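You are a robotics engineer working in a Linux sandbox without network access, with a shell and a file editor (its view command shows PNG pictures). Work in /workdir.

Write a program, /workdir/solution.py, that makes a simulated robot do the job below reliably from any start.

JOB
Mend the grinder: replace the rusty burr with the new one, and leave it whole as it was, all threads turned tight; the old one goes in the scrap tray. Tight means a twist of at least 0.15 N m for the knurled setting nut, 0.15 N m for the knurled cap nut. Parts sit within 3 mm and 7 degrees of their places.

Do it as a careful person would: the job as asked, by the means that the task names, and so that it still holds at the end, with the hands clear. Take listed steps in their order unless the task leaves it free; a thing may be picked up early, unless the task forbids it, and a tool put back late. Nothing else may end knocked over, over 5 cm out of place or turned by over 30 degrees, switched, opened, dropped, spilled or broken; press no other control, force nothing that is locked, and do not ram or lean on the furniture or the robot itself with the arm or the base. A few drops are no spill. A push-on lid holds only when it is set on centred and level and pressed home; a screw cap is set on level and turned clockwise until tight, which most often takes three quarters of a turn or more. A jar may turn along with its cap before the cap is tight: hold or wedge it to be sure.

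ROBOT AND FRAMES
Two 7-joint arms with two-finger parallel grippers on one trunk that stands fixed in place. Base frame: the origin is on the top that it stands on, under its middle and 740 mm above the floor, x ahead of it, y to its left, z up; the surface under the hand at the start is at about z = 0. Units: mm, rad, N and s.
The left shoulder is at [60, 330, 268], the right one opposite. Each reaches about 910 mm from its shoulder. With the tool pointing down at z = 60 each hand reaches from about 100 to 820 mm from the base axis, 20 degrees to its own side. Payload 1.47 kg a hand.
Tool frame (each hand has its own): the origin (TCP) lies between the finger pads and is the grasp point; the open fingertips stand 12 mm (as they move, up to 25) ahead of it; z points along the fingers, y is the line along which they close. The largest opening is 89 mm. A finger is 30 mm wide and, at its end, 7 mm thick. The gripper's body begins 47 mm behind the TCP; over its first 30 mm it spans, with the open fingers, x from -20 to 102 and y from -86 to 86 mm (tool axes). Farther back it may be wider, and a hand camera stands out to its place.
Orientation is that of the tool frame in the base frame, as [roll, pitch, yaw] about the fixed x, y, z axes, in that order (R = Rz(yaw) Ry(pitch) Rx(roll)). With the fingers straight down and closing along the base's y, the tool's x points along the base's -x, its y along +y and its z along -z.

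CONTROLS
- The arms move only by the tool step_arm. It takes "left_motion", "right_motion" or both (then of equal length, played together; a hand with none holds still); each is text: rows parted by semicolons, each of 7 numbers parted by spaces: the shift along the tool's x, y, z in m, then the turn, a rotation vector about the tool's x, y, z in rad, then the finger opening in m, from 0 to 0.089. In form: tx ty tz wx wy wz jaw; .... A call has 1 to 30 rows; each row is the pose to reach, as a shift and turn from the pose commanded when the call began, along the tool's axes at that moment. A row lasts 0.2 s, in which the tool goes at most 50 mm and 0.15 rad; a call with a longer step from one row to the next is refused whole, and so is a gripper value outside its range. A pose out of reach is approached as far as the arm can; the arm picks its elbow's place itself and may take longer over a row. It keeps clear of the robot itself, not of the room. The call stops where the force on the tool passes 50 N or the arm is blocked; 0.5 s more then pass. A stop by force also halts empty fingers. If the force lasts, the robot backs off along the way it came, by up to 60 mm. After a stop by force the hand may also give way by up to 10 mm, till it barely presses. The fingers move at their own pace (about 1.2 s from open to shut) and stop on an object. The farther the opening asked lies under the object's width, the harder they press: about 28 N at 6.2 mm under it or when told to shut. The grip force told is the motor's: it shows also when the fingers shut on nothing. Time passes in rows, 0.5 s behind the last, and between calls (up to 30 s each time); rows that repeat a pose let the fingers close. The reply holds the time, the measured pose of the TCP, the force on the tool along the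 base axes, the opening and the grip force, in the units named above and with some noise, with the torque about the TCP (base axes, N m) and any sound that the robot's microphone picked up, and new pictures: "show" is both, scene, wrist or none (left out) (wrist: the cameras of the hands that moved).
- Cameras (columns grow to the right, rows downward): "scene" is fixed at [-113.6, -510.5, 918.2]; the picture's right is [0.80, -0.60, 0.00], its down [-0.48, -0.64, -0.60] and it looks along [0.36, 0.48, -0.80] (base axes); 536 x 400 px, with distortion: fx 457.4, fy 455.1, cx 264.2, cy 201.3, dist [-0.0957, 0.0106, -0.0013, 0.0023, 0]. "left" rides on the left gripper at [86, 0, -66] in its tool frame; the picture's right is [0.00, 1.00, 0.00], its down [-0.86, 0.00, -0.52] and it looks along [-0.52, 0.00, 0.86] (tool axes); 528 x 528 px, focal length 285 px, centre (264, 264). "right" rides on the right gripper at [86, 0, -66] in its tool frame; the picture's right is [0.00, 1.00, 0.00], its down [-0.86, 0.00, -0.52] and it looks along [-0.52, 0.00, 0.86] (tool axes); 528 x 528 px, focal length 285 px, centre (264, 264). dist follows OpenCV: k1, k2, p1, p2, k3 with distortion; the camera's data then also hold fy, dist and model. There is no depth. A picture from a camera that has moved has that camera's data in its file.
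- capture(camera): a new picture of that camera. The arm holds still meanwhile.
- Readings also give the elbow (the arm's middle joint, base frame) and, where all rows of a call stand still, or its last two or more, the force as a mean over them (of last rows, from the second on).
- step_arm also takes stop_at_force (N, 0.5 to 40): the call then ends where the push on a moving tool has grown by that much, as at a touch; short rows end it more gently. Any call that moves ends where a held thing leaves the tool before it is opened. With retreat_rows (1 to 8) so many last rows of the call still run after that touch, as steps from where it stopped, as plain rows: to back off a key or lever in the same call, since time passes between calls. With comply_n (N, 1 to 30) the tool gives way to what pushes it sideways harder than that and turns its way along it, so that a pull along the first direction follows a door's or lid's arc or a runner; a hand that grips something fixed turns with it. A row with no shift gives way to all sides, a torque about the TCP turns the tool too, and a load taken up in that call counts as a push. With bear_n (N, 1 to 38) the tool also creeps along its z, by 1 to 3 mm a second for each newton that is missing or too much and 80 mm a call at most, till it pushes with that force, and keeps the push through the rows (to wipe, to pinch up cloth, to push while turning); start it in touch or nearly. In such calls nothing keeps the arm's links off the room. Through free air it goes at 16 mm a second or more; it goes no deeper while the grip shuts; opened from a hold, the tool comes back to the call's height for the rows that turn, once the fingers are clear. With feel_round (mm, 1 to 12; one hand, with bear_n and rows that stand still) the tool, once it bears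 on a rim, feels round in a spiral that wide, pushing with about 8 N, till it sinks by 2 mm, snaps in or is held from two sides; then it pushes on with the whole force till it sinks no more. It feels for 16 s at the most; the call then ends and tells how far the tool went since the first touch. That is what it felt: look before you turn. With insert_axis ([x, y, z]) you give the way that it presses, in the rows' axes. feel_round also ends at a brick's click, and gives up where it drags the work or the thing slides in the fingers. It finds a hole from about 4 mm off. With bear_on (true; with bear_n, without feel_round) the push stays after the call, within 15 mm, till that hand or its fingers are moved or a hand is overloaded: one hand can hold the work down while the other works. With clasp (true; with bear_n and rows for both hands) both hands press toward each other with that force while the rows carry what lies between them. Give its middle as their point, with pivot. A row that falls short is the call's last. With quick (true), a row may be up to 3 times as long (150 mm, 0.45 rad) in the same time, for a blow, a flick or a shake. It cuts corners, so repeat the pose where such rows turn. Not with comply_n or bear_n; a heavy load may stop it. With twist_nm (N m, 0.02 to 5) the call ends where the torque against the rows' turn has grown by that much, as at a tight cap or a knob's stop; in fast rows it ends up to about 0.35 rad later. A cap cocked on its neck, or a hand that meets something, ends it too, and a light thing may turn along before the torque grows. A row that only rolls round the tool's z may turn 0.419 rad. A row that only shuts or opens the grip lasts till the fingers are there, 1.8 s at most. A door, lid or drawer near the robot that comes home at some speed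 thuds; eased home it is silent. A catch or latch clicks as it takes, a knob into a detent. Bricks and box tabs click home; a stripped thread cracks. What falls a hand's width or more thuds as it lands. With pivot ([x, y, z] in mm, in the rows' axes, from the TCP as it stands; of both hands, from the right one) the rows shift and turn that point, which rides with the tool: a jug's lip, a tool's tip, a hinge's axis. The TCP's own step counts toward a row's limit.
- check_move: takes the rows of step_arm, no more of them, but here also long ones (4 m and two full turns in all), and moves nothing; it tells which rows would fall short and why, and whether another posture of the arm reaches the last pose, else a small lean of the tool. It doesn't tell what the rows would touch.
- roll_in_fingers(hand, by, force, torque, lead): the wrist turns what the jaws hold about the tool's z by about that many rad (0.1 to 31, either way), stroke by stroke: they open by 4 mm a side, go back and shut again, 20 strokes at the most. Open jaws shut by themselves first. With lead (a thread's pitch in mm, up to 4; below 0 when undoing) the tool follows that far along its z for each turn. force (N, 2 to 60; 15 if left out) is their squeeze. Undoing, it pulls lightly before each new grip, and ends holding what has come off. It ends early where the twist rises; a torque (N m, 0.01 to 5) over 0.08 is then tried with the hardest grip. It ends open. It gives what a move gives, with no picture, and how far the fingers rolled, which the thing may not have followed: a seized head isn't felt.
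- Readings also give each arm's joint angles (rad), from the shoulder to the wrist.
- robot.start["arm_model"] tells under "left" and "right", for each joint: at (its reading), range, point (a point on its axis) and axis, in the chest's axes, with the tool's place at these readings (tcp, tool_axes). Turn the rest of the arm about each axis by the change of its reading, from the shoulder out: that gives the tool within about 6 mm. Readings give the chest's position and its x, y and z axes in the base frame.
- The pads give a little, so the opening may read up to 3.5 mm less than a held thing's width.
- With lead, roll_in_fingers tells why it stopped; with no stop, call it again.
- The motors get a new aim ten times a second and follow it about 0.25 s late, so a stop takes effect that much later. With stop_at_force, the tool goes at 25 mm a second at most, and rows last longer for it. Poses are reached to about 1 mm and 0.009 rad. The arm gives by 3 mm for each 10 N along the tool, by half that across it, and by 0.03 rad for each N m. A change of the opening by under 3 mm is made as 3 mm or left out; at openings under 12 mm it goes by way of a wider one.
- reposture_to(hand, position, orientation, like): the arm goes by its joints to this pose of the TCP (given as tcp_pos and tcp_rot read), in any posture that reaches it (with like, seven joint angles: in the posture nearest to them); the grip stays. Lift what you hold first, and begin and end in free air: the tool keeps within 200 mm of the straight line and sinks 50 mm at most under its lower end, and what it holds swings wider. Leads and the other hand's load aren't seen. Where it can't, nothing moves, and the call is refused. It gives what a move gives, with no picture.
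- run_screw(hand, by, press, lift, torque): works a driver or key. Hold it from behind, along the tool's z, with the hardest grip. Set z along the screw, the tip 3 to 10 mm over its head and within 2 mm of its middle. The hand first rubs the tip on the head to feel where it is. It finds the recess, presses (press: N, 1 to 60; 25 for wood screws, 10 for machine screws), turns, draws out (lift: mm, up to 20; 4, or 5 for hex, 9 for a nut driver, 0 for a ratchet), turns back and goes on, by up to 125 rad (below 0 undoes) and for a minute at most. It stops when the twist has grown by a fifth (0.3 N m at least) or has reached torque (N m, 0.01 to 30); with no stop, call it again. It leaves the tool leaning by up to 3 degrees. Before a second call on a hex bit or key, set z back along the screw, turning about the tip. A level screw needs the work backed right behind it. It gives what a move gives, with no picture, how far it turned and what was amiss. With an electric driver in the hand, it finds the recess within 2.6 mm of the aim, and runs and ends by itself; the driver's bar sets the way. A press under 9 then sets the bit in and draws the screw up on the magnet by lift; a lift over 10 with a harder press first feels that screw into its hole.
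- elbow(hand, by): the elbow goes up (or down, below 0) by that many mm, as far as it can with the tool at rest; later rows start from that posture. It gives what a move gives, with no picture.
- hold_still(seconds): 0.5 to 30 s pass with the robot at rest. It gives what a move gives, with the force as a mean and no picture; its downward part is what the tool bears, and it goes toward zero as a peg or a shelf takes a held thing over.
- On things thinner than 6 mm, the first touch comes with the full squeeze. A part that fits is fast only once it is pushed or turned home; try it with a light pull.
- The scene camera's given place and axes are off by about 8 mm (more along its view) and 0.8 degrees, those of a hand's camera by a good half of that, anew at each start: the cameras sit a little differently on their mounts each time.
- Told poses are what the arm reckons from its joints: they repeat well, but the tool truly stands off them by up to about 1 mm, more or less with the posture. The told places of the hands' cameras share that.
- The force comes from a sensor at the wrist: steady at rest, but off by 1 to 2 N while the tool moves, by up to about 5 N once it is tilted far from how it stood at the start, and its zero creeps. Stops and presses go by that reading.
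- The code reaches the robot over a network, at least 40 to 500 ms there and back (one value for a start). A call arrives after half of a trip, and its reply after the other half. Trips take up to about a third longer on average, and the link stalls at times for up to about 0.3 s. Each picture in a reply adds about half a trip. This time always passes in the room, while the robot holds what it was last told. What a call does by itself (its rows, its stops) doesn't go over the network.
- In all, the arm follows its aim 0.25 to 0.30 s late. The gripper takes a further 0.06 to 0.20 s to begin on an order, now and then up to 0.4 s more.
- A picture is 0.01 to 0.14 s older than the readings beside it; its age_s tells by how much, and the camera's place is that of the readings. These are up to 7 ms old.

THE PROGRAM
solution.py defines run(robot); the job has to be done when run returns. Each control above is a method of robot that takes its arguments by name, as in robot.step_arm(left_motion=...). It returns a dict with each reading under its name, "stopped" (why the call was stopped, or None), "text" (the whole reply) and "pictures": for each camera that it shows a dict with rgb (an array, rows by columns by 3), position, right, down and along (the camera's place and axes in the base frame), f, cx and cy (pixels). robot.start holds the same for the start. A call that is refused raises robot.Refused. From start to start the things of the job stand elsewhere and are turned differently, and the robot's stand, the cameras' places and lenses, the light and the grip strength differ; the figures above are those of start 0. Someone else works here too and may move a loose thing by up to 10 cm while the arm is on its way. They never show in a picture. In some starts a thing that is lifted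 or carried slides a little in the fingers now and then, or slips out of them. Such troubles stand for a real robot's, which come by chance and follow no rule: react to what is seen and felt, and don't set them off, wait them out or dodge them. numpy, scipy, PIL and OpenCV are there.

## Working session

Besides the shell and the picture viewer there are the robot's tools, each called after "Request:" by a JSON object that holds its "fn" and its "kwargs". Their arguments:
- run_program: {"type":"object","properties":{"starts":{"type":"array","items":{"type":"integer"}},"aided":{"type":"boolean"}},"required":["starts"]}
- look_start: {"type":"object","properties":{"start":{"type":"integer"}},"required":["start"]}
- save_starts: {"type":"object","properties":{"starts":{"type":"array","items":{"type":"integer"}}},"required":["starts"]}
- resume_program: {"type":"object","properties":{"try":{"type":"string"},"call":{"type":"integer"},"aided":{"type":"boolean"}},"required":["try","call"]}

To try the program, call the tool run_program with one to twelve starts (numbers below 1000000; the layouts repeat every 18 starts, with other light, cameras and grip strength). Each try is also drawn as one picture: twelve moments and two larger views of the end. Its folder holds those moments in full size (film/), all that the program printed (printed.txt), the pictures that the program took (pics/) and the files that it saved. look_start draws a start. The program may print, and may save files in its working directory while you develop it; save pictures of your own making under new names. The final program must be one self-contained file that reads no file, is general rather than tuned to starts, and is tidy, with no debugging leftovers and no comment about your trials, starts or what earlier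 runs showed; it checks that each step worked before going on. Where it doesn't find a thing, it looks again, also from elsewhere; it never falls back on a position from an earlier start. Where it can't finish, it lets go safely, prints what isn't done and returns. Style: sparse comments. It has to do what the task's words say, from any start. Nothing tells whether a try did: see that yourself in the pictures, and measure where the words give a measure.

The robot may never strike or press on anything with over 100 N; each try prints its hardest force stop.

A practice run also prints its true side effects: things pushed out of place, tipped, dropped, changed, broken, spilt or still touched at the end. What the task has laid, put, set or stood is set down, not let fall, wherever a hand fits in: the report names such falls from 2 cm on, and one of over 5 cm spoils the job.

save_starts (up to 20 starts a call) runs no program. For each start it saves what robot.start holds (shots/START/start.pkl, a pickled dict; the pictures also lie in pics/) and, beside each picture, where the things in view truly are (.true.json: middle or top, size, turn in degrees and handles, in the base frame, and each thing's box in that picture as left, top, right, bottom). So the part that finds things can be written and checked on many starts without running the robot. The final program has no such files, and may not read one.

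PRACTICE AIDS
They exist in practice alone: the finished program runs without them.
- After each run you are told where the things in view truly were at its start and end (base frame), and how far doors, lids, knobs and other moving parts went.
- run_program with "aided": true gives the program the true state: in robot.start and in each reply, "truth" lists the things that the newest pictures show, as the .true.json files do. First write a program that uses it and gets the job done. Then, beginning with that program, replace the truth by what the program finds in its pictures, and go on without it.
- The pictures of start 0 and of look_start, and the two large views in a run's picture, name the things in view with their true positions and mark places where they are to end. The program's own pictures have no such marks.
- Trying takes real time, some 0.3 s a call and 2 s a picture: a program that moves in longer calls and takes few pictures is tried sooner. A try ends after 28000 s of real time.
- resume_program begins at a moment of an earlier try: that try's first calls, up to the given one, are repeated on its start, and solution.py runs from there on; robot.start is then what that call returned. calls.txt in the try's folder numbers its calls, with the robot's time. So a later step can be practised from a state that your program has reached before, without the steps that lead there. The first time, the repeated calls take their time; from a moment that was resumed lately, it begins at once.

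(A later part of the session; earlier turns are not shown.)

```bash
cd /workdir; cat src/d_find.py src/e_hand.py
```

```text
def search(view, shape, around, radius, hidden_by=(), keep=4):
    """The best fit of an upright shape near a point, as (score, pose)."""
    scale = np.linalg.norm(around - view.camera.p) / view.f
    tile = min(radius, 60 * scale)
    shifts, peaks = disc_of_shifts(tile, 1.5 * scale), []
    for offset in disc_of_shifts(radius + 0.7 * tile, 1.4 * tile) if radius > tile else [np.zeros(3)]:
        if view.sample(view.frame, view.project(around + offset + 20 * UP)):
            scores = view.scan(shape.core, upright(around + offset), shifts, 1.0, hidden_by=hidden_by)
            peaks.append((scores.max(), around + offset + shifts[scores.argmax()]))
    peaks.sort(key=lambda peak: -peak[0])
    fits = [fit_upright(view, shape, p, hidden_by) for value, p in peaks[:keep] if value > 0.6 * peaks[0][0]]
    return max(fits, key=lambda fit: fit[0], default=(0.0, upright(around)))


def fit_upright(view, shape, p, hidden_by=()):
    solids, pose = shape.solids, upright(p)
    if shape.period:
        shifts = disc_of_shifts(3, 1)
        pose = max((upright(p, yaw) for yaw in np.arange(0, shape.period, 0.05)),
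                   key=lambda trial: view.scan(shape.extras, trial, shifts, 1.0, 3.0, hidden_by).max())
        pose = upright(p + shifts[view.scan(solids, pose, shifts, 1.0, hidden_by=hidden_by).argmax()], pose.yaw)
    pose = refine([view], solids, pose, [3, 3, 0.3, 0, 0, 0.05 * bool(shape.period)], hidden_by=hidden_by)
    return view.score(solids, pose, hidden_by), pose


def calibrate(views, solids, pose, mount):
    """Fit the camera's mount and the grinder's pose together, from views round the grinder."""
    shifts = np.vstack([disc_of_shifts(12, 1) + z * UP for z in (-6, -3, 0, 3, 6)])
    poses = []
    for view in views:
        rough = Pose(pose.p + shifts[view.scan(solids, pose, shifts, hidden_by=BOX_WALLS).argmax()], pose.R)
        poses.append(refine([view], solids, rough, [5, 5, 5, 0.01, 0.01, 0.03], hidden_by=BOX_WALLS))
    x, freedom = np.zeros(12), np.array([5, 5, 5, 0.012, 0.012, 0.012, 10, 10, 0.3, 0, 0, 0.1])

    def unpack(x):
        return mount.nudged((x * freedom)[:6]), pose.nudged((x * freedom)[6:])

    def residuals(x, matches, tolerance):
        on_tool, grinder = unpack(x)
        return np.concatenate([x] + [misfit(v, m, grinder, v.tool @ on_tool, tolerance) for v, m in zip(views, matches)])

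    for reach, tolerance in ((2.0, 20.0), (2.0, 0.6), (1.5, 0.6)):
        matches = [v.match(solids, p, reach, BOX_WALLS) for v, p in zip(views, poses)]
        x = least_squares(residuals, x, method="lm", args=(matches, tolerance)).x
        poses = [unpack(x)[1]] * len(views)
        for view in views:
            view.set_mount(unpack(x)[0])
    return unpack(x)


def find_patch(view, colour, z, size):
    """The pose of a plain coloured rectangle of about this size, if the view shows it whole."""
    mask = cv2.morphologyEx(view.coloured(colour) & view.open, cv2.MORPH_OPEN, np.ones((7, 7), np.uint8))
    for outline in cv2.findContours(mask, cv2.RETR_EXTERNAL, cv2.CHAIN_APPROX_NONE)[0]:
        points = view.on_level(outline[:, 0], z)[:, :2].astype(np.float32)
        middle, sides, angle = cv2.minAreaRect(points)
        if np.allclose(sorted(sides), size, atol=20) and cv2.contourArea(points) > 0.7 * sides[0] * sides[1]:
            return upright(at(middle, 0), math.radians(angle + 90 * (sides[1] > sides[0])))
    return None


def outline_of(part):
    """The solids by which a part is known however it is turned about its own axis."""
    return part.solids if part.shape is CRANK else part.shape.core


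def middle_of(part, pose):
    """The point on the ground under the middle of a part's round body."""
    return at(pose.place(part.middle), pose.place(part.points)[:, 2].min())


def rest_poses(part):
    """The ways in which a part can rest on the origin, in one list for each side that may be down."""
    for rest in ((0, 0, 0), *part.shape.rests):
        pose = Pose(np.zeros(3), turn(rest))
        pose = Pose(-middle_of(part, pose), pose.R)
        is_round = abs(pose.R[2, 2]) > 0.999 and part.shape is not CRANK
        yield [upright(np.zeros(3), yaw) @ pose for yaw in np.arange(0, 2 * PI, 7 if is_round else 3.6 / np.ptp(part.points))]


def guesses(view, part, places, hidden_by=()):
    """The best fits, as (score, pose), of a part that rests in any way on any of these places."""
    solids, found = outline_of(part), []
    tiles = np.unique(view.project(places) // 100, axis=0, return_inverse=True)[1].ravel()
    for tile in np.unique(tiles):
        group = places[tiles == tile]
        middle = group.mean(axis=0)
        blur = max(1.0, round(1.2 * view.f / np.linalg.norm(middle - view.camera.p) * 2) / 2)
        for poses in rest_poses(part):
            scores = np.array([view.scan(solids, upright(middle) @ pose, group - middle, blur, 3.0) for pose in poses])
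            k, i = np.unravel_index(scores.argmax(), scores.shape)
            found.append((scores[k, i], upright(group[i]) @ poses[k]))
    found.sort(key=lambda fit: -fit[0])
    return sorted((settle([view], part, pose, 0.5, hidden_by) for _, pose in found[:6]), key=lambda fit: -fit[0])


def settle(views, part, pose, rise, hidden_by=()):
    """Refine the pose of a part that rests anyhow; gives (score, pose)."""
    solids, middle = outline_of(part), part.points.mean(axis=0)
    centred = [Placed(solid, upright(-middle)) for solid in solids]
    pose = pose @ upright(middle)
    for _ in range(2):
        pose = refine(views, centred, pose, [3, 3, rise, 0.03 * rise, 0.03 * rise, 0.15], hidden_by=hidden_by)
    return np.mean([view.score(centred, pose, hidden_by) for view in views]), pose @ upright(-middle)


def is_rusty(view, pose):
    red, _, blue = np.log(view.sample(view.rgb, view.project(pose.place(cloud(BURR.core)))) + 4).T
    return np.median(red - blue) > 1.1


class Table:
    """A map of the table top that tells where bare wood has been seen."""

    CELL = 5.0
    CORNER = np.array([-100.0, -800.0])

    def __init__(self):
        x, y = np.meshgrid(np.arange(180), np.arange(320), indexing="ij")
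        self.points = np.stack([x, y, 0 * x], -1) * self.CELL + at(self.CORNER, 0)
        self.bare = np.zeros(x.shape, bool)

    def cells(self, points):
        index = np.clip(np.round((points[..., :2] - self.CORNER) / self.CELL), 0, np.array(self.bare.shape) - 1).astype(int)
        return index[..., 0], index[..., 1]

    def add(self, view):
        self.bare |= view.sample(view.coloured("wood") & view.open, view.project(self.points)) > 0

    def disc(self, middle, radius):
        return np.linalg.norm(self.points[..., :2] - middle[:2], axis=-1) < radius

    def crowding(self, ground, known):
        """A measure of how much points run into, or come near, the known things and whatever is not ground."""
        depth = cv2.distanceTransform((~ground).astype(np.uint8), cv2.DIST_L2, 5) * self.CELL
        foreign = np.where(depth > self.CELL, 20 + 3 * depth, 0).clip(0, 270).astype(np.float32)
        wall = np.flatnonzero(ground.sum(axis=1) > 8).max()
        foreign[wall:] = 1000
        heights = foreign.copy()
        for points in known:
            np.maximum.at(heights, self.cells(points), points[:, 2])
        near, wide = (cv2.dilate(heights, cv2.getStructuringElement(cv2.MORPH_ELLIPSE, (n, n))) for n in (3, 11))

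        def measure(points):
            cells, z = self.cells(points), np.maximum(points[:, 2], MAT_TOP)
            if (foreign[cells] - z).max() > 50:
                return math.inf
            into, by, around = (np.clip(h - z, 0, 15) for h in (heights[cells], near[cells], wide[cells] * 1.15 - 1))
            return 20 * into.max() + 20 * math.sqrt(into.sum()) + 6 * math.sqrt(by.sum()) + 2 * math.sqrt(around.sum())
        return measure
# ---------------------------------------------------------------- hands

class Setback(Exception):
    """A step did not work and may be tried again."""


class OutOfReach(Setback):
    pass


class Missing(Setback):
    pass


WRIST = np.array([0, 0, -247.0])
ELBOW_OUT = [1.2, -1.2, -1.0, 2.1, -1.0, 1.9, 0.0]
BODY = cloud([Block([-20, -60, -80], [20, 60, -47]), Block([-42, -54, -280], [42, 54, -80]),
              Block([20, -18, -110], [102, 18, -47]), Block([-64, -22, -130], [-42, 22, -80])], 12)


def camera_pose(picture):
    axes = np.c_[picture["right"], picture["down"], picture["along"]]
    return Pose(np.array(picture["position"], float), Rotation.from_matrix(axes).as_matrix())


def turn_between(a, b):
    return Rotation.from_matrix(a.T @ b).as_rotvec()


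def heading_of(axes):
    return math.atan2(axes[1, 0], axes[0, 0])


def lean_of(axes):
    return -math.asin(axes[2, 0])


def grip_pose(part, foot, axes):
    """The tool's pose for a standing part; the lower corners of the fingertips stay off the ground."""
    height = max(part.tip, 1.5 + 15 * abs(axes[2, 0]))
    return Pose(foot + height * UP - fingertip(part.width) * axes[:, 2], axes)


class Hand:
    STROKE = 2.8            # the wrist rolls this far to either side

    def __init__(self, robot, name):
        self.robot, self.name = robot, name
        self.side = 1 if name == "left" else -1
        self.shoulder = np.add(robot.start["arm_model"][name]["point"][0], robot.start["chest position"])
        self.read(robot.start)
        self.pose, self.jaw = self.measured, 89.0
        self.told_mount = self.mount = self.measured.inverse() @ camera_pose(robot.start["pictures"][name])
        self.calibrated = False
        self.part = self.hold = self.gripped = None
        self.tare = np.zeros(3)

    def read(self, reply):
        def own(key):
            return np.array(reply[f"{self.name}_{key}"], float)

        self.measured = Pose(own("tcp_pos"), Rotation.from_euler("xyz", own("tcp_rot")).as_matrix())
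        self.force = own("mean force" if f"{self.name}_mean force" in reply else "ft_force")
        self.torque, self.opening = own("torque"), float(own("opening"))
        self.roll = self.side * own("joint angles")[6]

    def look(self):
        return View(self.robot.capture(camera=self.name)["pictures"][self.name], self.measured, self.mount, self.opening)

    def bearing(self, p):
        return np.arctan2(p[..., 1] - self.shoulder[1], p[..., 0] - self.shoulder[0])

    def span(self, wrist):
        return np.linalg.norm(wrist - self.shoulder, axis=-1)

    def strain(self, wrist):
        """How far a place for the wrist lies outside the range in which this arm works well."""
        return max(0, 2 * (300 - self.span(wrist)), 5 * (self.span(wrist) - 640))

    def points(self, opening):
        """Points on the hand and on what it holds, in the tool frame."""
        held = [self.hold.place(self.part.points[::3])] if self.part else []
        return np.vstack([BODY, cloud(finger_blocks(opening), 9), *held])

    def motion(self, rows):
        text = ";".join(" ".join(f"{x:.5f}" for x in (*shift / 1000, *spin, jaw / 1000)) for shift, spin, jaw in rows)
        return {f"{self.name}_motion": text}

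    def rows(self, poses):
        """Rows for a run of poses, whose turns may add up to more than half a circle."""
        rows, last = [], np.zeros(3)
        for pose in poses:
            spin = turn_between(self.pose.R, pose.R)
            last = min(spin, spin * (1 - 2 * PI / (np.linalg.norm(spin) + 1e-9)), key=lambda v: np.linalg.norm(v - last))
            rows.append((self.pose.local(pose.p), last, self.jaw))
        return rows

    def send(self, rows, **options):
        """Play rows of (shift, turn, jaw) and keep track of the commanded pose; tells if a touch ended them."""
        try:
            reply = self.robot.step_arm(**self.motion(rows), **options)
        except self.robot.Refused as refusal:
            raise Setback(f"a move was refused: {refusal}")
        self.read(reply)
        start, (shift, spin, self.jaw), stopped = self.pose, rows[-1], reply["stopped"] or ""
        goal = start @ Pose(shift, turn(spin))
        error, slant = self.measured.p - goal.p, turn_between(goal.R, self.measured.R)
        short = np.linalg.norm(error) > 5 or np.linalg.norm(slant) > 0.08
        if "on the row's line" in stopped:
            way = (goal.p - start.p) / max(np.linalg.norm(goal.p - start.p), 1e-6)
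            self.pose = Pose(goal.p + way * (error @ way), goal.R)
        elif stopped or short:
            self.pose = self.measured
        elif np.linalg.norm(self.force) < 2.5 and abs(self.torque[2]) < 0.05:
            self.pose = Pose(goal.p + 0.2 * error, goal.R @ turn(0.2 * slant))
        else:
            self.pose = goal
        if self.part and ("left the tool" in stopped or self.opening < self.gripped - 7):
            part, self.part = self.part, None
            part.pose, part.lost = upright(at(self.held.p, 0)), True
            raise Setback(f"the {part.name} has left the {self.name} hand")
        if "as much as was asked" in stopped or "by the amount asked" in stopped:
            return True
        if stopped:
            raise Setback(f"the {self.name} arm {stopped}")
        if short:
            raise OutOfReach(f"the {self.name} arm fell short")
        return False

    def follow(self, poses, rest=0, **options):
        poses = poses + poses[-1:] * rest
        for first in range(0, len(poses), 20):
            if self.send(self.rows(poses[first:first + 20]), **options):
                return True
        return False

    def line(self, start, goal, swing=0.0, step=45.0):
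        """Poses along a straight line, on which the tool swings about the vertical by so much."""
        rest = turn_between(start.R, rot_z(-swing) @ goal.R)
        n = math.ceil(max(np.linalg.norm(goal.p - start.p) / step, (abs(swing) + np.linalg.norm(rest)) / 0.135, 1))
        return [Pose(start.p + t * (goal.p - start.p), rot_z(t * swing) @ start.R @ turn(t * rest))
                for t in np.arange(1, n + 1) / n]

    def move(self, goal, step=45.0, rest=0, **options):
        return self.follow(self.line(self.pose, goal, step=step), rest, **options)

    def shift(self, by, **options):
        return self.move(Pose(self.pose.p + by, self.pose.R), **options)

    def set_jaw(self, opening):
        self.send([(np.zeros(3), np.zeros(3), opening)] * 3)

    def spin(self, angle, rise=0.0, rate=0.41, about=np.zeros(3), rest=0, **options):
        """Roll the downward tool anticlockwise about a point in its frame."""
        calls = 1 + int(abs(angle) / rate / 26)
        n = 1 + int(abs(angle) / rate / calls)
        shares = np.minimum(np.arange(1, n + rest + 1) / n, 1) / calls
        rows = [(about - rot_z(-t * angle) @ about - t * rise * UP, -t * angle * UP, self.jaw) for t in shares]
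        return any(self.send(rows, **options) for _ in range(calls))

    def regrip(self, p, roll):
        """Let go, roll the wrist back about this point and grip again."""
        part, self.part = self.part, None
        shift, angle, jaw = self.pose.local(p), roll - self.roll, part.width + 9
        n = math.ceil(abs(angle) / 0.41)
        rows = [(shift * UP, np.zeros(3), 0.0), (shift * UP, np.zeros(3), jaw), (shift, np.zeros(3), jaw)]
        self.send(rows + [(shift, -angle * UP * k / n, jaw) for k in [*range(1, n + 1), n, n, n]])
        self.tare = self.force
        self.shut_on(part)

    def shut_on(self, part, anyhow=False):
        self.set_jaw(0.0)
        if self.opening < part.width - 4 or (self.opening > part.width + 2 and not anyhow):
            raise Setback(f"the fingers did not close on the {part.name}")
        self.part, self.gripped = part, self.opening

    def let_go(self, room=18.0):
        part, self.part = self.part, None
        part.pose = self.held
        self.set_jaw(min(89.0, self.gripped + room))

    def release(self):
        self.let_go()
        self.move(self.high(self.pose), step=20)

    def lowest(self, pose):
        return pose.place(self.points(18.0))[:, 2].min()

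    def high(self, pose):
        return Pose(pose.p + max(0, CLEAR_HEIGHT - self.lowest(pose)) * UP, pose.R)

    def swing_to(self, goal):
        """The turn about the vertical that brings the tool to a pose without unwinding the wrist past its end."""
        start, end = self.bearing(self.pose.p), self.bearing(goal.p)
        return wrap(goal.yaw - end) + wrap(end - start) - self.roll - wrap(self.pose.yaw - start - self.roll)

    def route(self, goal):
        """Poses that lead over all that stands on the table, and round the own shoulder."""
        path = self.line(self.high(self.pose), self.high(goal), self.swing_to(goal), step=10.0)
        nearest = min(220, flat_distance(self.pose.p, self.shoulder), flat_distance(goal.p, self.shoulder))
        corners = [self.high(self.pose)]
        for pose in path[(len(path) - 1) % 4::4]:
            out = at(pose.p - self.shoulder, 0)
            corners.append(Pose(pose.p + out * max(0, nearest / np.linalg.norm(out) - 1), pose.R))
        return corners + [goal]

    def can_reach(self, goal):
        corners = self.route(goal)
        corners = corners[:-2:1 + len(corners) // 20] + corners[-2:]
        return "fall short" not in self.robot.check_move(**self.motion(self.rows(corners)))["text"]

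    def travel(self, goal):
        if flat_distance(goal.p, self.pose.p) < 25 and abs(self.swing_to(goal)) < 0.4:
            self.move(goal, rest=1)
            return
        if abs(self.swing_to(goal)) > 1.2 and self.pose.R[2, 2] < -0.9995:
            self.move(self.high(self.pose))
            self.spin(self.swing_to(goal))
        corners = [self.pose] + self.route(goal)
        self.follow([pose for a, b in zip(corners, corners[1:]) for pose in self.line(a, b)], rest=1)

    def change_posture(self, control, **arguments):
        with suppress(self.robot.Refused):
            self.read(control(hand=self.name, **arguments))
            self.pose = self.measured

    def stand_by(self):
        """Go to the side with the elbow out, which turns the shoulder's housing out of the other hand's way."""
        place = [290.0, self.side * 480.0, 400.0]
        self.travel(Pose(np.array(place), facing(0.0)))
        self.change_posture(self.robot.reposture_to, position=place, orientation=[PI, 0, 0], like=ELBOW_OUT)

    def raise_elbow(self):
        self.change_posture(self.robot.elbow, by=300)

    def pose_for(self, foot, heading, slack=0.0):
        """The tool's pose that stands the held part on a point, upright to within the slack."""
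        R = facing(heading, self.part.lean)
        axis = R @ self.hold.R[:, 2]
        normal = np.cross(axis, UP)
        R = turn(normal / (np.linalg.norm(normal) + 1e-9) * max(0, math.acos(np.clip(axis[2], -1, 1)) - slack)) @ R
        return Pose(foot - R @ self.hold.p, R)

    def heading_for(self, yaw):
        """The heading at which the held part has this yaw."""
        return yaw - (self.pose_for(np.zeros(3), 0.0) @ self.hold).yaw

    @property
    def held(self):
        return self.measured @ self.hold
```

```bash
cd /workdir; sed -n 1,380p src/f_job.py
```

```text
# ---------------------------------------------------------------- the scene

SEEN = 0.4
TIGHT = 0.3


class Bench:
    """What stands where, and how the hands find it and find room."""

    def __init__(self, robot):
        self.hands = [Hand(robot, "left"), Hand(robot, "right")]
        self.hand, self.shunned = self.hands[0], None
        self.parts = grinder_parts()
        self.old_burr, _, self.hopper, _, self.crank, self.cap = self.parts
        self.new_burr = replace(self.old_burr, name="new burr")
        self.fitted = list(self.parts)
        self.table, self.blocked = Table(), []
        self.grinder = self.tray = self.mat = None

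    def use_hand(self, *places):
        """The hand that best reaches the grinder and these places, with the other one out of its way."""
        wrists = np.array([at(self.grinder.p, 480)] + [at(p, 280) for p in places])
        hand = min(self.hands, key=lambda h: max(650, *h.span(wrists)) + 1000 * (h is self.shunned))
        if hand is not self.hand:
            self.hand.stand_by()
            self.hand = hand
            hand.raise_elbow()
        if not hand.calibrated:
            self.calibrate(hand)
        return hand

    def look_down(self, hand, p, z, twist=0.0):
        hand.travel(Pose(at(p, z), facing(hand.bearing(p) + twist)))
        return hand.look()

    def survey(self):
        """Look over the table till the grinder, the tray and the mat are found."""
        best = SEEN
        for x, y in ((330, 230), (280, 150), (380, 330)):
            for hand in sorted(self.hands, key=lambda h: h.side * h.pose.p[1]):
                hand.travel(Pose(np.array([x, hand.side * y, 350.0]), facing(0.0)))
            for hand in self.hands:
                view = hand.look()
                self.note_table(view)
                value, pose = search(view, replace(BOX, core=stack(self.fitted)),
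                                     np.array([270, hand.side * 0.6 * y, 0]), 260, BOX_WALLS)
                if value > best:
                    best, self.grinder = value, pose
            if all(thing is not None for thing in (self.grinder, self.tray, self.mat)):
                self.hands[1].stand_by()
                self.hands[0].raise_elbow()
                return
        raise Setback("the grinder, the tray or the mat was not found")

    def note_table(self, view):
        self.table.add(view)
        self.tray = find_patch(view, "red", 26, (110, 130)) or self.tray
        self.mat = find_patch(view, "blue", MAT_TOP, (110, 110)) or self.mat

    def calibrate(self, hand):
        """Find how the camera sits on the hand by looking at the grinder from three sides."""
        hand.jaw = 89.0
        aside = upright(self.grinder.p, hand.bearing(self.grinder.p)).place([0, hand.side * 50, 0])
        views = [self.look_down(hand, aside, 300)]
        self.find_grinder(views[0], 25)
        views += [self.look_down(hand, self.grinder.p, z, twist) for twist, z in ((1.6, 250), (-1.6, 235))]
        solids = [*stack(self.fitted), *BOX.extras]
        mount, grinder = calibrate(views, solids, self.grinder, hand.told_mount)
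        if min(view.score(solids, grinder, BOX_WALLS) for view in views) < SEEN:
            raise Setback("the views of the grinder do not agree")
        hand.mount, self.grinder, hand.calibrated = mount, grinder, True
        for view in views:
            self.table.add(view)

    def find_grinder(self, view, radius):
        for reach in (radius, 130):
            value, pose = search(view, replace(BOX, core=stack(self.fitted)), at(self.grinder.p, 0), reach, BOX_WALLS)
            if value > SEEN:
                self.grinder = upright(at(pose.p, 0), self.grinder.yaw + wrap(pose.yaw - self.grinder.yaw, BOX.period))
                return
        raise Setback("the grinder is not where it was")

    def check_grinder(self, view, but=None):
        """Bring the grinder's pose up to date, and make sure that it stands under the hand."""
        before, hand = self.grinder, self.hand
        solids = assembly([part for part in self.fitted if part is not but])
        hidden_by = BOX_WALLS + ([Placed(s, but.seated) for s in but.solids] if but in self.fitted else [])
        if hand.part:
            hidden_by += [Placed(s, before.inverse() @ view.tool @ hand.hold) for s in hand.part.solids]
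        shifts = disc_of_shifts(8, 0.5)
        pose = Pose(before.p + shifts[view.scan(solids, before, shifts, hidden_by=hidden_by).argmax()], before.R)
        pose = refine([view], solids, pose, [3, 3, 0.01, 0, 0, 0.05], hidden_by=hidden_by)
        if view.score(solids, pose, hidden_by) > SEEN:
            self.grinder = pose
        else:
            self.find_grinder(self.look_down(hand, before.p, 340), 25)
        if flat_distance(before.p, self.grinder.p) > 4:
            raise Setback("the grinder has moved")

    def others(self, part):
        """What can hide a part on the grinder, in the grinder's frame."""
        return assembly([other for other in self.fitted if other is not part]) + BOX_WALLS

    def on_grinder(self, view, part):
        """The height of a part on the shaft, or None if it is not there."""
        best, top = (SEEN, None), SHAFT_TOP - (50 if part is self.hopper else 0)
        for low in np.arange(part.seat - 1, top, 12):
            hidden_by = [Placed(solid, upright(-low * UP)) for solid in self.others(part)]
            rises = np.arange(0, 12, 0.5)
            scores = view.scan(part.shape.core, self.grinder @ upright(low * UP), np.outer(rises, UP), 0.5, 1.5, hidden_by)
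            if scores.max() > best[0]:
                best = scores.max(), low + rises[scores.argmax()]
        return best[1]

    def note_yaw(self, view, part):
        """Measure how the hopper or the crank is turned on the grinder; a loose crank sags."""
        trials = [self.grinder @ Pose(part.seat * UP, rot_z(part.yaw + by) @ rot_y(sag))
                  for by in np.arange(-0.5, 0.5, 0.03 / part.shape.period) * part.shape.period
                  for sag in (0.0, 0.13)[:1 + (part is self.crank)]]
        pose = max(trials, key=lambda trial: view.scan(part.shape.extras, trial, disc_of_shifts(1.5, 1), 1.0).max())
        pose = refine([view], part.solids, pose, [0.5, 0.5, 1, 0.02, 0.02, 0.05])
        if view.score(part.shape.extras, pose) < 0.25:
            raise Setback(f"the turn of the {part.name} could not be seen")
        part.yaw = wrap(pose.yaw - self.grinder.yaw)
        if part.home_yaw is None:
            part.home_yaw = part.yaw

    def level_at(self, view, part, p):
        """The height of what a part stands on, by the colour round its foot."""
        if p[2] > BOX_TOP / 2:
            return BOX_TOP
        angles = np.linspace(0, 2 * PI, 24)
        ring = view.project(p + (part.radius + 6) * np.c_[np.cos(angles), np.sin(angles), 0 * angles])
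        for colour, level in (("blue", MAT_TOP), ("red", TRAY_FLOOR)):
            if view.sample(view.coloured(colour), ring).mean() > 0.3:
                return level
        return 0.0

    def spot(self, view, part, radius):
        """Look for a standing part round its last place."""
        value, pose = search(view, part.shape, part.pose.p, radius)
        level = self.level_at(view, part, pose.p)
        if abs(level - pose.p[2]) > 2:
            value, pose = search(view, part.shape, view.on_level(view.project(pose.p), level), 6)
        part.lost = value < SEEN + 0.1
        if not part.lost:
            yaw = part.pose.yaw + wrap(pose.yaw - part.pose.yaw, part.shape.period or 2 * PI)
            part.pose = upright(at(pose.p, level), yaw)
        return not part.lost

    def loose(self, but):
        return [part for part in self.parts + [self.new_burr]
                if part.pose is not None and not part.lost and part not in (but, *self.fitted)]

    def things(self, but):
        """Points on the grinder and on each loose part whose place is known."""
        return ([self.grinder.place(cloud(assembly(self.fitted) + BOX_WALLS))]
                + [part.pose.place(part.points) for part in self.loose(but)])

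    def unexplained(self, view, part):
        """The places on the table where the view shows something that is not accounted for."""
        odd = view.open & ~(view.coloured("wood") | view.coloured("blue") | view.coloured("red"))
        for points in self.things(part):
            cv2.fillConvexPoly(odd, cv2.convexHull(np.round(view.project(points)).astype(np.int32)), 0)
        odd = cv2.morphologyEx(odd, cv2.MORPH_OPEN, np.ones((3, 3), np.uint8))
        odd = cv2.dilate(odd, cv2.getStructuringElement(cv2.MORPH_ELLIPSE, (int(part.radius / 2) | 1,) * 2))
        places = view.on_level(np.argwhere(odd[::2, ::2])[:, ::-1] * 2, 8) - 8 * UP
        ground = cv2.erode(cv2.dilate(self.ground().astype(np.uint8), np.ones((7, 7))), np.ones((11, 11))) > 0
        return places[ground[self.table.cells(places)] & (np.linalg.norm(places - view.camera.p, axis=1) < 520)]

    def ground(self):
        """The cells of the table that hold nothing but known things."""
        known = self.table.disc(self.grinder.p, 95) | self.table.disc(self.tray.p, 95) | self.table.disc(self.mat.p, 85)
        patches = cv2.morphologyEx((self.table.bare | known).astype(np.uint8), cv2.MORPH_OPEN, np.ones((5, 5), np.uint8))
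        labels = cv2.connectedComponents(patches)[1]
        return labels == labels[self.table.cells(self.grinder.p)]

    def locate(self, part):
        """Find a part that has been dropped or moved, however it lies."""
        middle, rejected = part.pose.p, []
        if flat_distance(middle, self.grinder.p) < 70 and self.fits_next(part):
            if self.on_grinder(self.look_round(self.grinder.p, 234, 0.0), part) is not None:
                self.fitted.append(part)
                part.lost = False
                return
        for p, z, twist in ([(middle, 234, twist) for twist in (0.0, 2.1, -2.1)]
                            + [(self.grinder.p, 250, twist) for twist in (1.6, -1.6, 0.0)]
                            + [(np.array([300, y, 0]), 340, twist) for y in (0, 250, -250) for twist in (1.5, -1.5)]):
            view = self.look_round(p, z, twist)
            self.note_table(view)
            fits = guesses(view, part, self.unexplained(view, part))[:3]
            if p is self.grinder.p and self.hopper not in self.fitted:
                fits += guesses(view, part, self.grinder.place(disc_of_shifts(62, 2) + BOX_TOP * UP))[:2]
            for value, pose in fits:
                place = middle_of(part, pose)
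                if value > SEEN - 0.05 and all(np.linalg.norm(place - other) > 15 for other in rejected):
                    with suppress(OutOfReach):
                        if self.inspect(part, place):
                            return
                    rejected.append(place)
        raise Missing(f"the {part.name} was not found")

    def look_round(self, p, z, twist):
        """Look down from over a place, or from as near to it as there is room."""
        hand = self.use_hand(p)
        hand.jaw = 89.0
        options = [Pose(at(p, z) - [back, 0, 0], facing(hand.bearing(p) + twist)) for back in range(0, 250, 40)]
        hand.travel(self.roomiest(hand, options, 89.0, extra=lambda pose: flat_distance(pose.p, p)))
        return hand.look()

    def fits_next(self, part):
        return len(self.fitted) == (0 if part.shape is BURR else self.parts.index(part))

    def inspect(self, part, place):
        """Look at a place from close by and from two sides; tells if the part rests there."""
        hand, views = self.use_hand(place), []
        for side in (1, -1):
            options = [Pose(at(place, place[2] + z), facing(hand.bearing(place) + side * twist))
                       for twist in np.arange(0.6, 2.6, 0.3) for z in np.array([70, 110, 160, 220]) + np.ptp(part.points[:, 2])]
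            hand.travel(self.roomiest(hand, options, 89.0, extra=lambda pose: pose.p[2] / 2))
            views.append(hand.look())
        place = at(place, self.level_at(views[0], part, place))
        fits = [pose for view in views for _, pose in guesses(view, part, place + disc_of_shifts(14, 1.2))[:2]]
        value, pose = max((settle(views, part, pose, 3.0) for pose in fits), key=lambda fit: fit[0])
        if value < SEEN + 0.05 or (part.shape is BURR and is_rusty(views[0], pose) != (part is self.old_burr)):
            return False
        part.pose = pose if pose.tilt > 0.3 else upright(at(pose.p, place[2]), pose.yaw)
        if part is self.hopper and pose.tilt <= 0.3:
            self.spot(views[1], part, 6)
        part.lost = False
        return True

    def crowding(self, but):
        flat = [self.tray.place(cloud(TRAY)), self.mat.place(cloud(MAT))]
        return self.table.crowding(self.ground(), self.things(but) + flat)

    def roomiest(self, hand, options, opening, but=None, extra=lambda pose: 0.0):
        """Of some poses for the tool, the one within reach that has most room and strains the arm least."""
        crowding, points = self.crowding(but), hand.points(opening)

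        def cost(pose):
            twist = abs(wrap(pose.yaw - hand.bearing(pose.p)))
            strain = max(hand.strain(pose.place(WRIST)), hand.strain(at(pose.place(WRIST), 480)))
            tries = sum(np.linalg.norm(b.p - pose.p) < 15 and np.linalg.norm(turn_between(b.R, pose.R)) < 0.25
                        for b in self.blocked)
            return crowding(pose.place(points)) + strain + 10 * twist + 500 * (twist > 2.75) + 400 * tries + extra(pose)

        for value, pose in sorted(((cost(pose), pose) for pose in options), key=lambda option: option[0])[:12]:
            if value < math.inf and hand.can_reach(pose):
                return pose
        raise OutOfReach(f"the {hand.name} hand does not reach there")

    def parking(self, hand, tool, twists):
        """A pose on a bare place near the grinder, for a tool pose that puts the held part on the origin."""
        covered = ~(self.table.bare & self.ground()) | self.table.disc(self.tray.p, 75) | self.table.disc(self.mat.p, 65)
        for points in self.things(hand.part):
            covered[self.table.cells(points)] = True
        room = cv2.distanceTransform((~covered).astype(np.uint8), cv2.DIST_L2, 5) * self.table.CELL
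        places = self.table.points[46:112:4, 60:260:4].reshape(-1, 3)
        footprint = (tool @ hand.hold).place(hand.part.points[::5])
        poses = [upright(p, hand.bearing(p) + twist) for p in places[room[self.table.cells(places)] > 30] for twist in twists]

        def cost(pose):
            gap = room[self.table.cells((pose @ tool.inverse()).place(footprint))].min()
            return 0.4 * flat_distance(pose.p, self.grinder.p) + 0.04 * max(0, 85 - gap) ** 2 + 1000 * (gap < 10)

        options = sorted((pose @ tool for pose in poses), key=lambda pose: cost(pose) + hand.strain(pose.place(WRIST)))
        return self.roomiest(hand, options[:400], hand.gripped + 20, hand.part, cost)


# ---------------------------------------------------------------- the job

class Repair(Bench):
    def __init__(self, robot):
        super().__init__(robot)
        self.plan = ([(self.take_off, part) for part in reversed(self.parts)]
                     + [(self.put_on, part) for part in [self.new_burr] + self.parts[1:]]
                     + [(self.line_up, self.crank)])

    def run(self):
        self.persist(self.survey)
        self.persist(self.note_crank)
        searches = 2
        while self.plan:
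            try:
                self.persist(*self.plan[0])
                self.plan.pop(0)
            except Missing:
                if self.hopper not in self.fitted or not searches:
                    raise
                searches -= 1
                self.plan_search()

    def plan_search(self):
        """A part that is nowhere to be seen may be in the hopper, so that has to come off."""
        (step, missing), above = self.plan[0], self.fitted[2:]
        dig = [(self.take_off, part) for part in [*reversed(above), missing]]
        if step == self.put_on:
            self.plan = dig + [(self.put_on, part) for part in above] + self.plan
        else:
            self.plan = dig + self.plan[len(dig):]

    def persist(self, step, *arguments):
        self.shunned = None
        for attempt in range(7):
            try:
                if attempt:
                    self.back_off()
                if self.hand is self.shunned and self.hand.part:
                    self.park(self.hand)
                return step(*arguments)
            except Setback as setback:
                print(setback)
                if attempt == 6 or isinstance(setback, Missing):
                    raise
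                if isinstance(setback, OutOfReach):
                    self.shunned = self.hand

    def back_off(self):
        hand = self.hand
        if hand.part in self.fitted:
            hand.let_go()
        elif not hand.part and hand.jaw < 45:
            hand.set_jaw(min(89.0, max(hand.opening + 10, 45.0)))
        self.rise(hand)

    def leave(self):
        """Set down what is still held, and clear the hands."""
        for last_resort in (False, False, True):
            try:
                self.back_off()
                if self.hand.part and not last_resort:
                    self.park(self.hand)
                return self.hand.stand_by()
            except Setback as setback:
                print(setback)

    def note_crank(self):
        hand = self.use_hand()
        view = self.look_down(hand, self.grinder.p, 270, 0.8)
        self.check_grinder(view, self.crank)
        self.note_yaw(view, self.crank)
        self.hopper.yaw = self.crank.yaw

    # ------------------------------------------------------------ handling

    def best_grip(self, hand, part, pose, leans=()):
        """The tool's axes for gripping a standing part; other leans than its own serve only where it is hemmed in."""
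        headings = pose.yaw + np.array([0, PI]) if part.shape.period else hand.bearing(pose.p) + np.arange(-10, 11) * 0.25

        def cost(grip):
            """A part that is not round fixes the tool's twist on the grinder, too."""
            on_grinder = grip.yaw - pose.yaw + self.grinder.yaw + (part.home_yaw or part.yaw)
            twist = abs(wrap(on_grinder - hand.bearing(self.grinder.p))) if part.shape.period else 0
            return 10 * twist + 400 * (twist > 2.75) + 150 * (abs(lean_of(grip.R) - part.lean) > 0.01)

        options = [grip_pose(part, pose.p, facing(heading, lean)) for heading in headings for lean in (part.lean, *leans)]
        return self.roomiest(hand, options, part.width + 12, part, cost).R

    def close_in(self, hand, goal, short=3.0):
        """Go straight down to a grip."""
        hand.move(Pose(at(goal.p, hand.pose.p[2]), goal.R), rest=3)
        hand.tare = hand.force
        if hand.move(goal, step=5, stop_at_force=4):
            if hand.measured.p[2] > goal.p[2] + short:
                self.blocked.append(goal)
                raise Setback("the fingers met something on their way")
            hand.shift(UP)

    def grip(self, hand, part, pose, axes):
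        hand.jaw = part.width + 12
        self.close_in(hand, grip_pose(part, pose.p, axes))
        hand.shut_on(part)
        hand.hold = hand.measured.inverse() @ pose
        hand.hold.p[1] = 0.0

    def check_hold(self, hand, view):
        """Measure how the part sits in the fingers; tells whether it sits as it was taken."""
        part, pivot, before = hand.part, np.array([0, 0, 18.0]), view.tool @ hand.hold
        shifts = disc_of_shifts(10, 0.5)[:, [0, 2, 1]] @ view.tool.R.T
```

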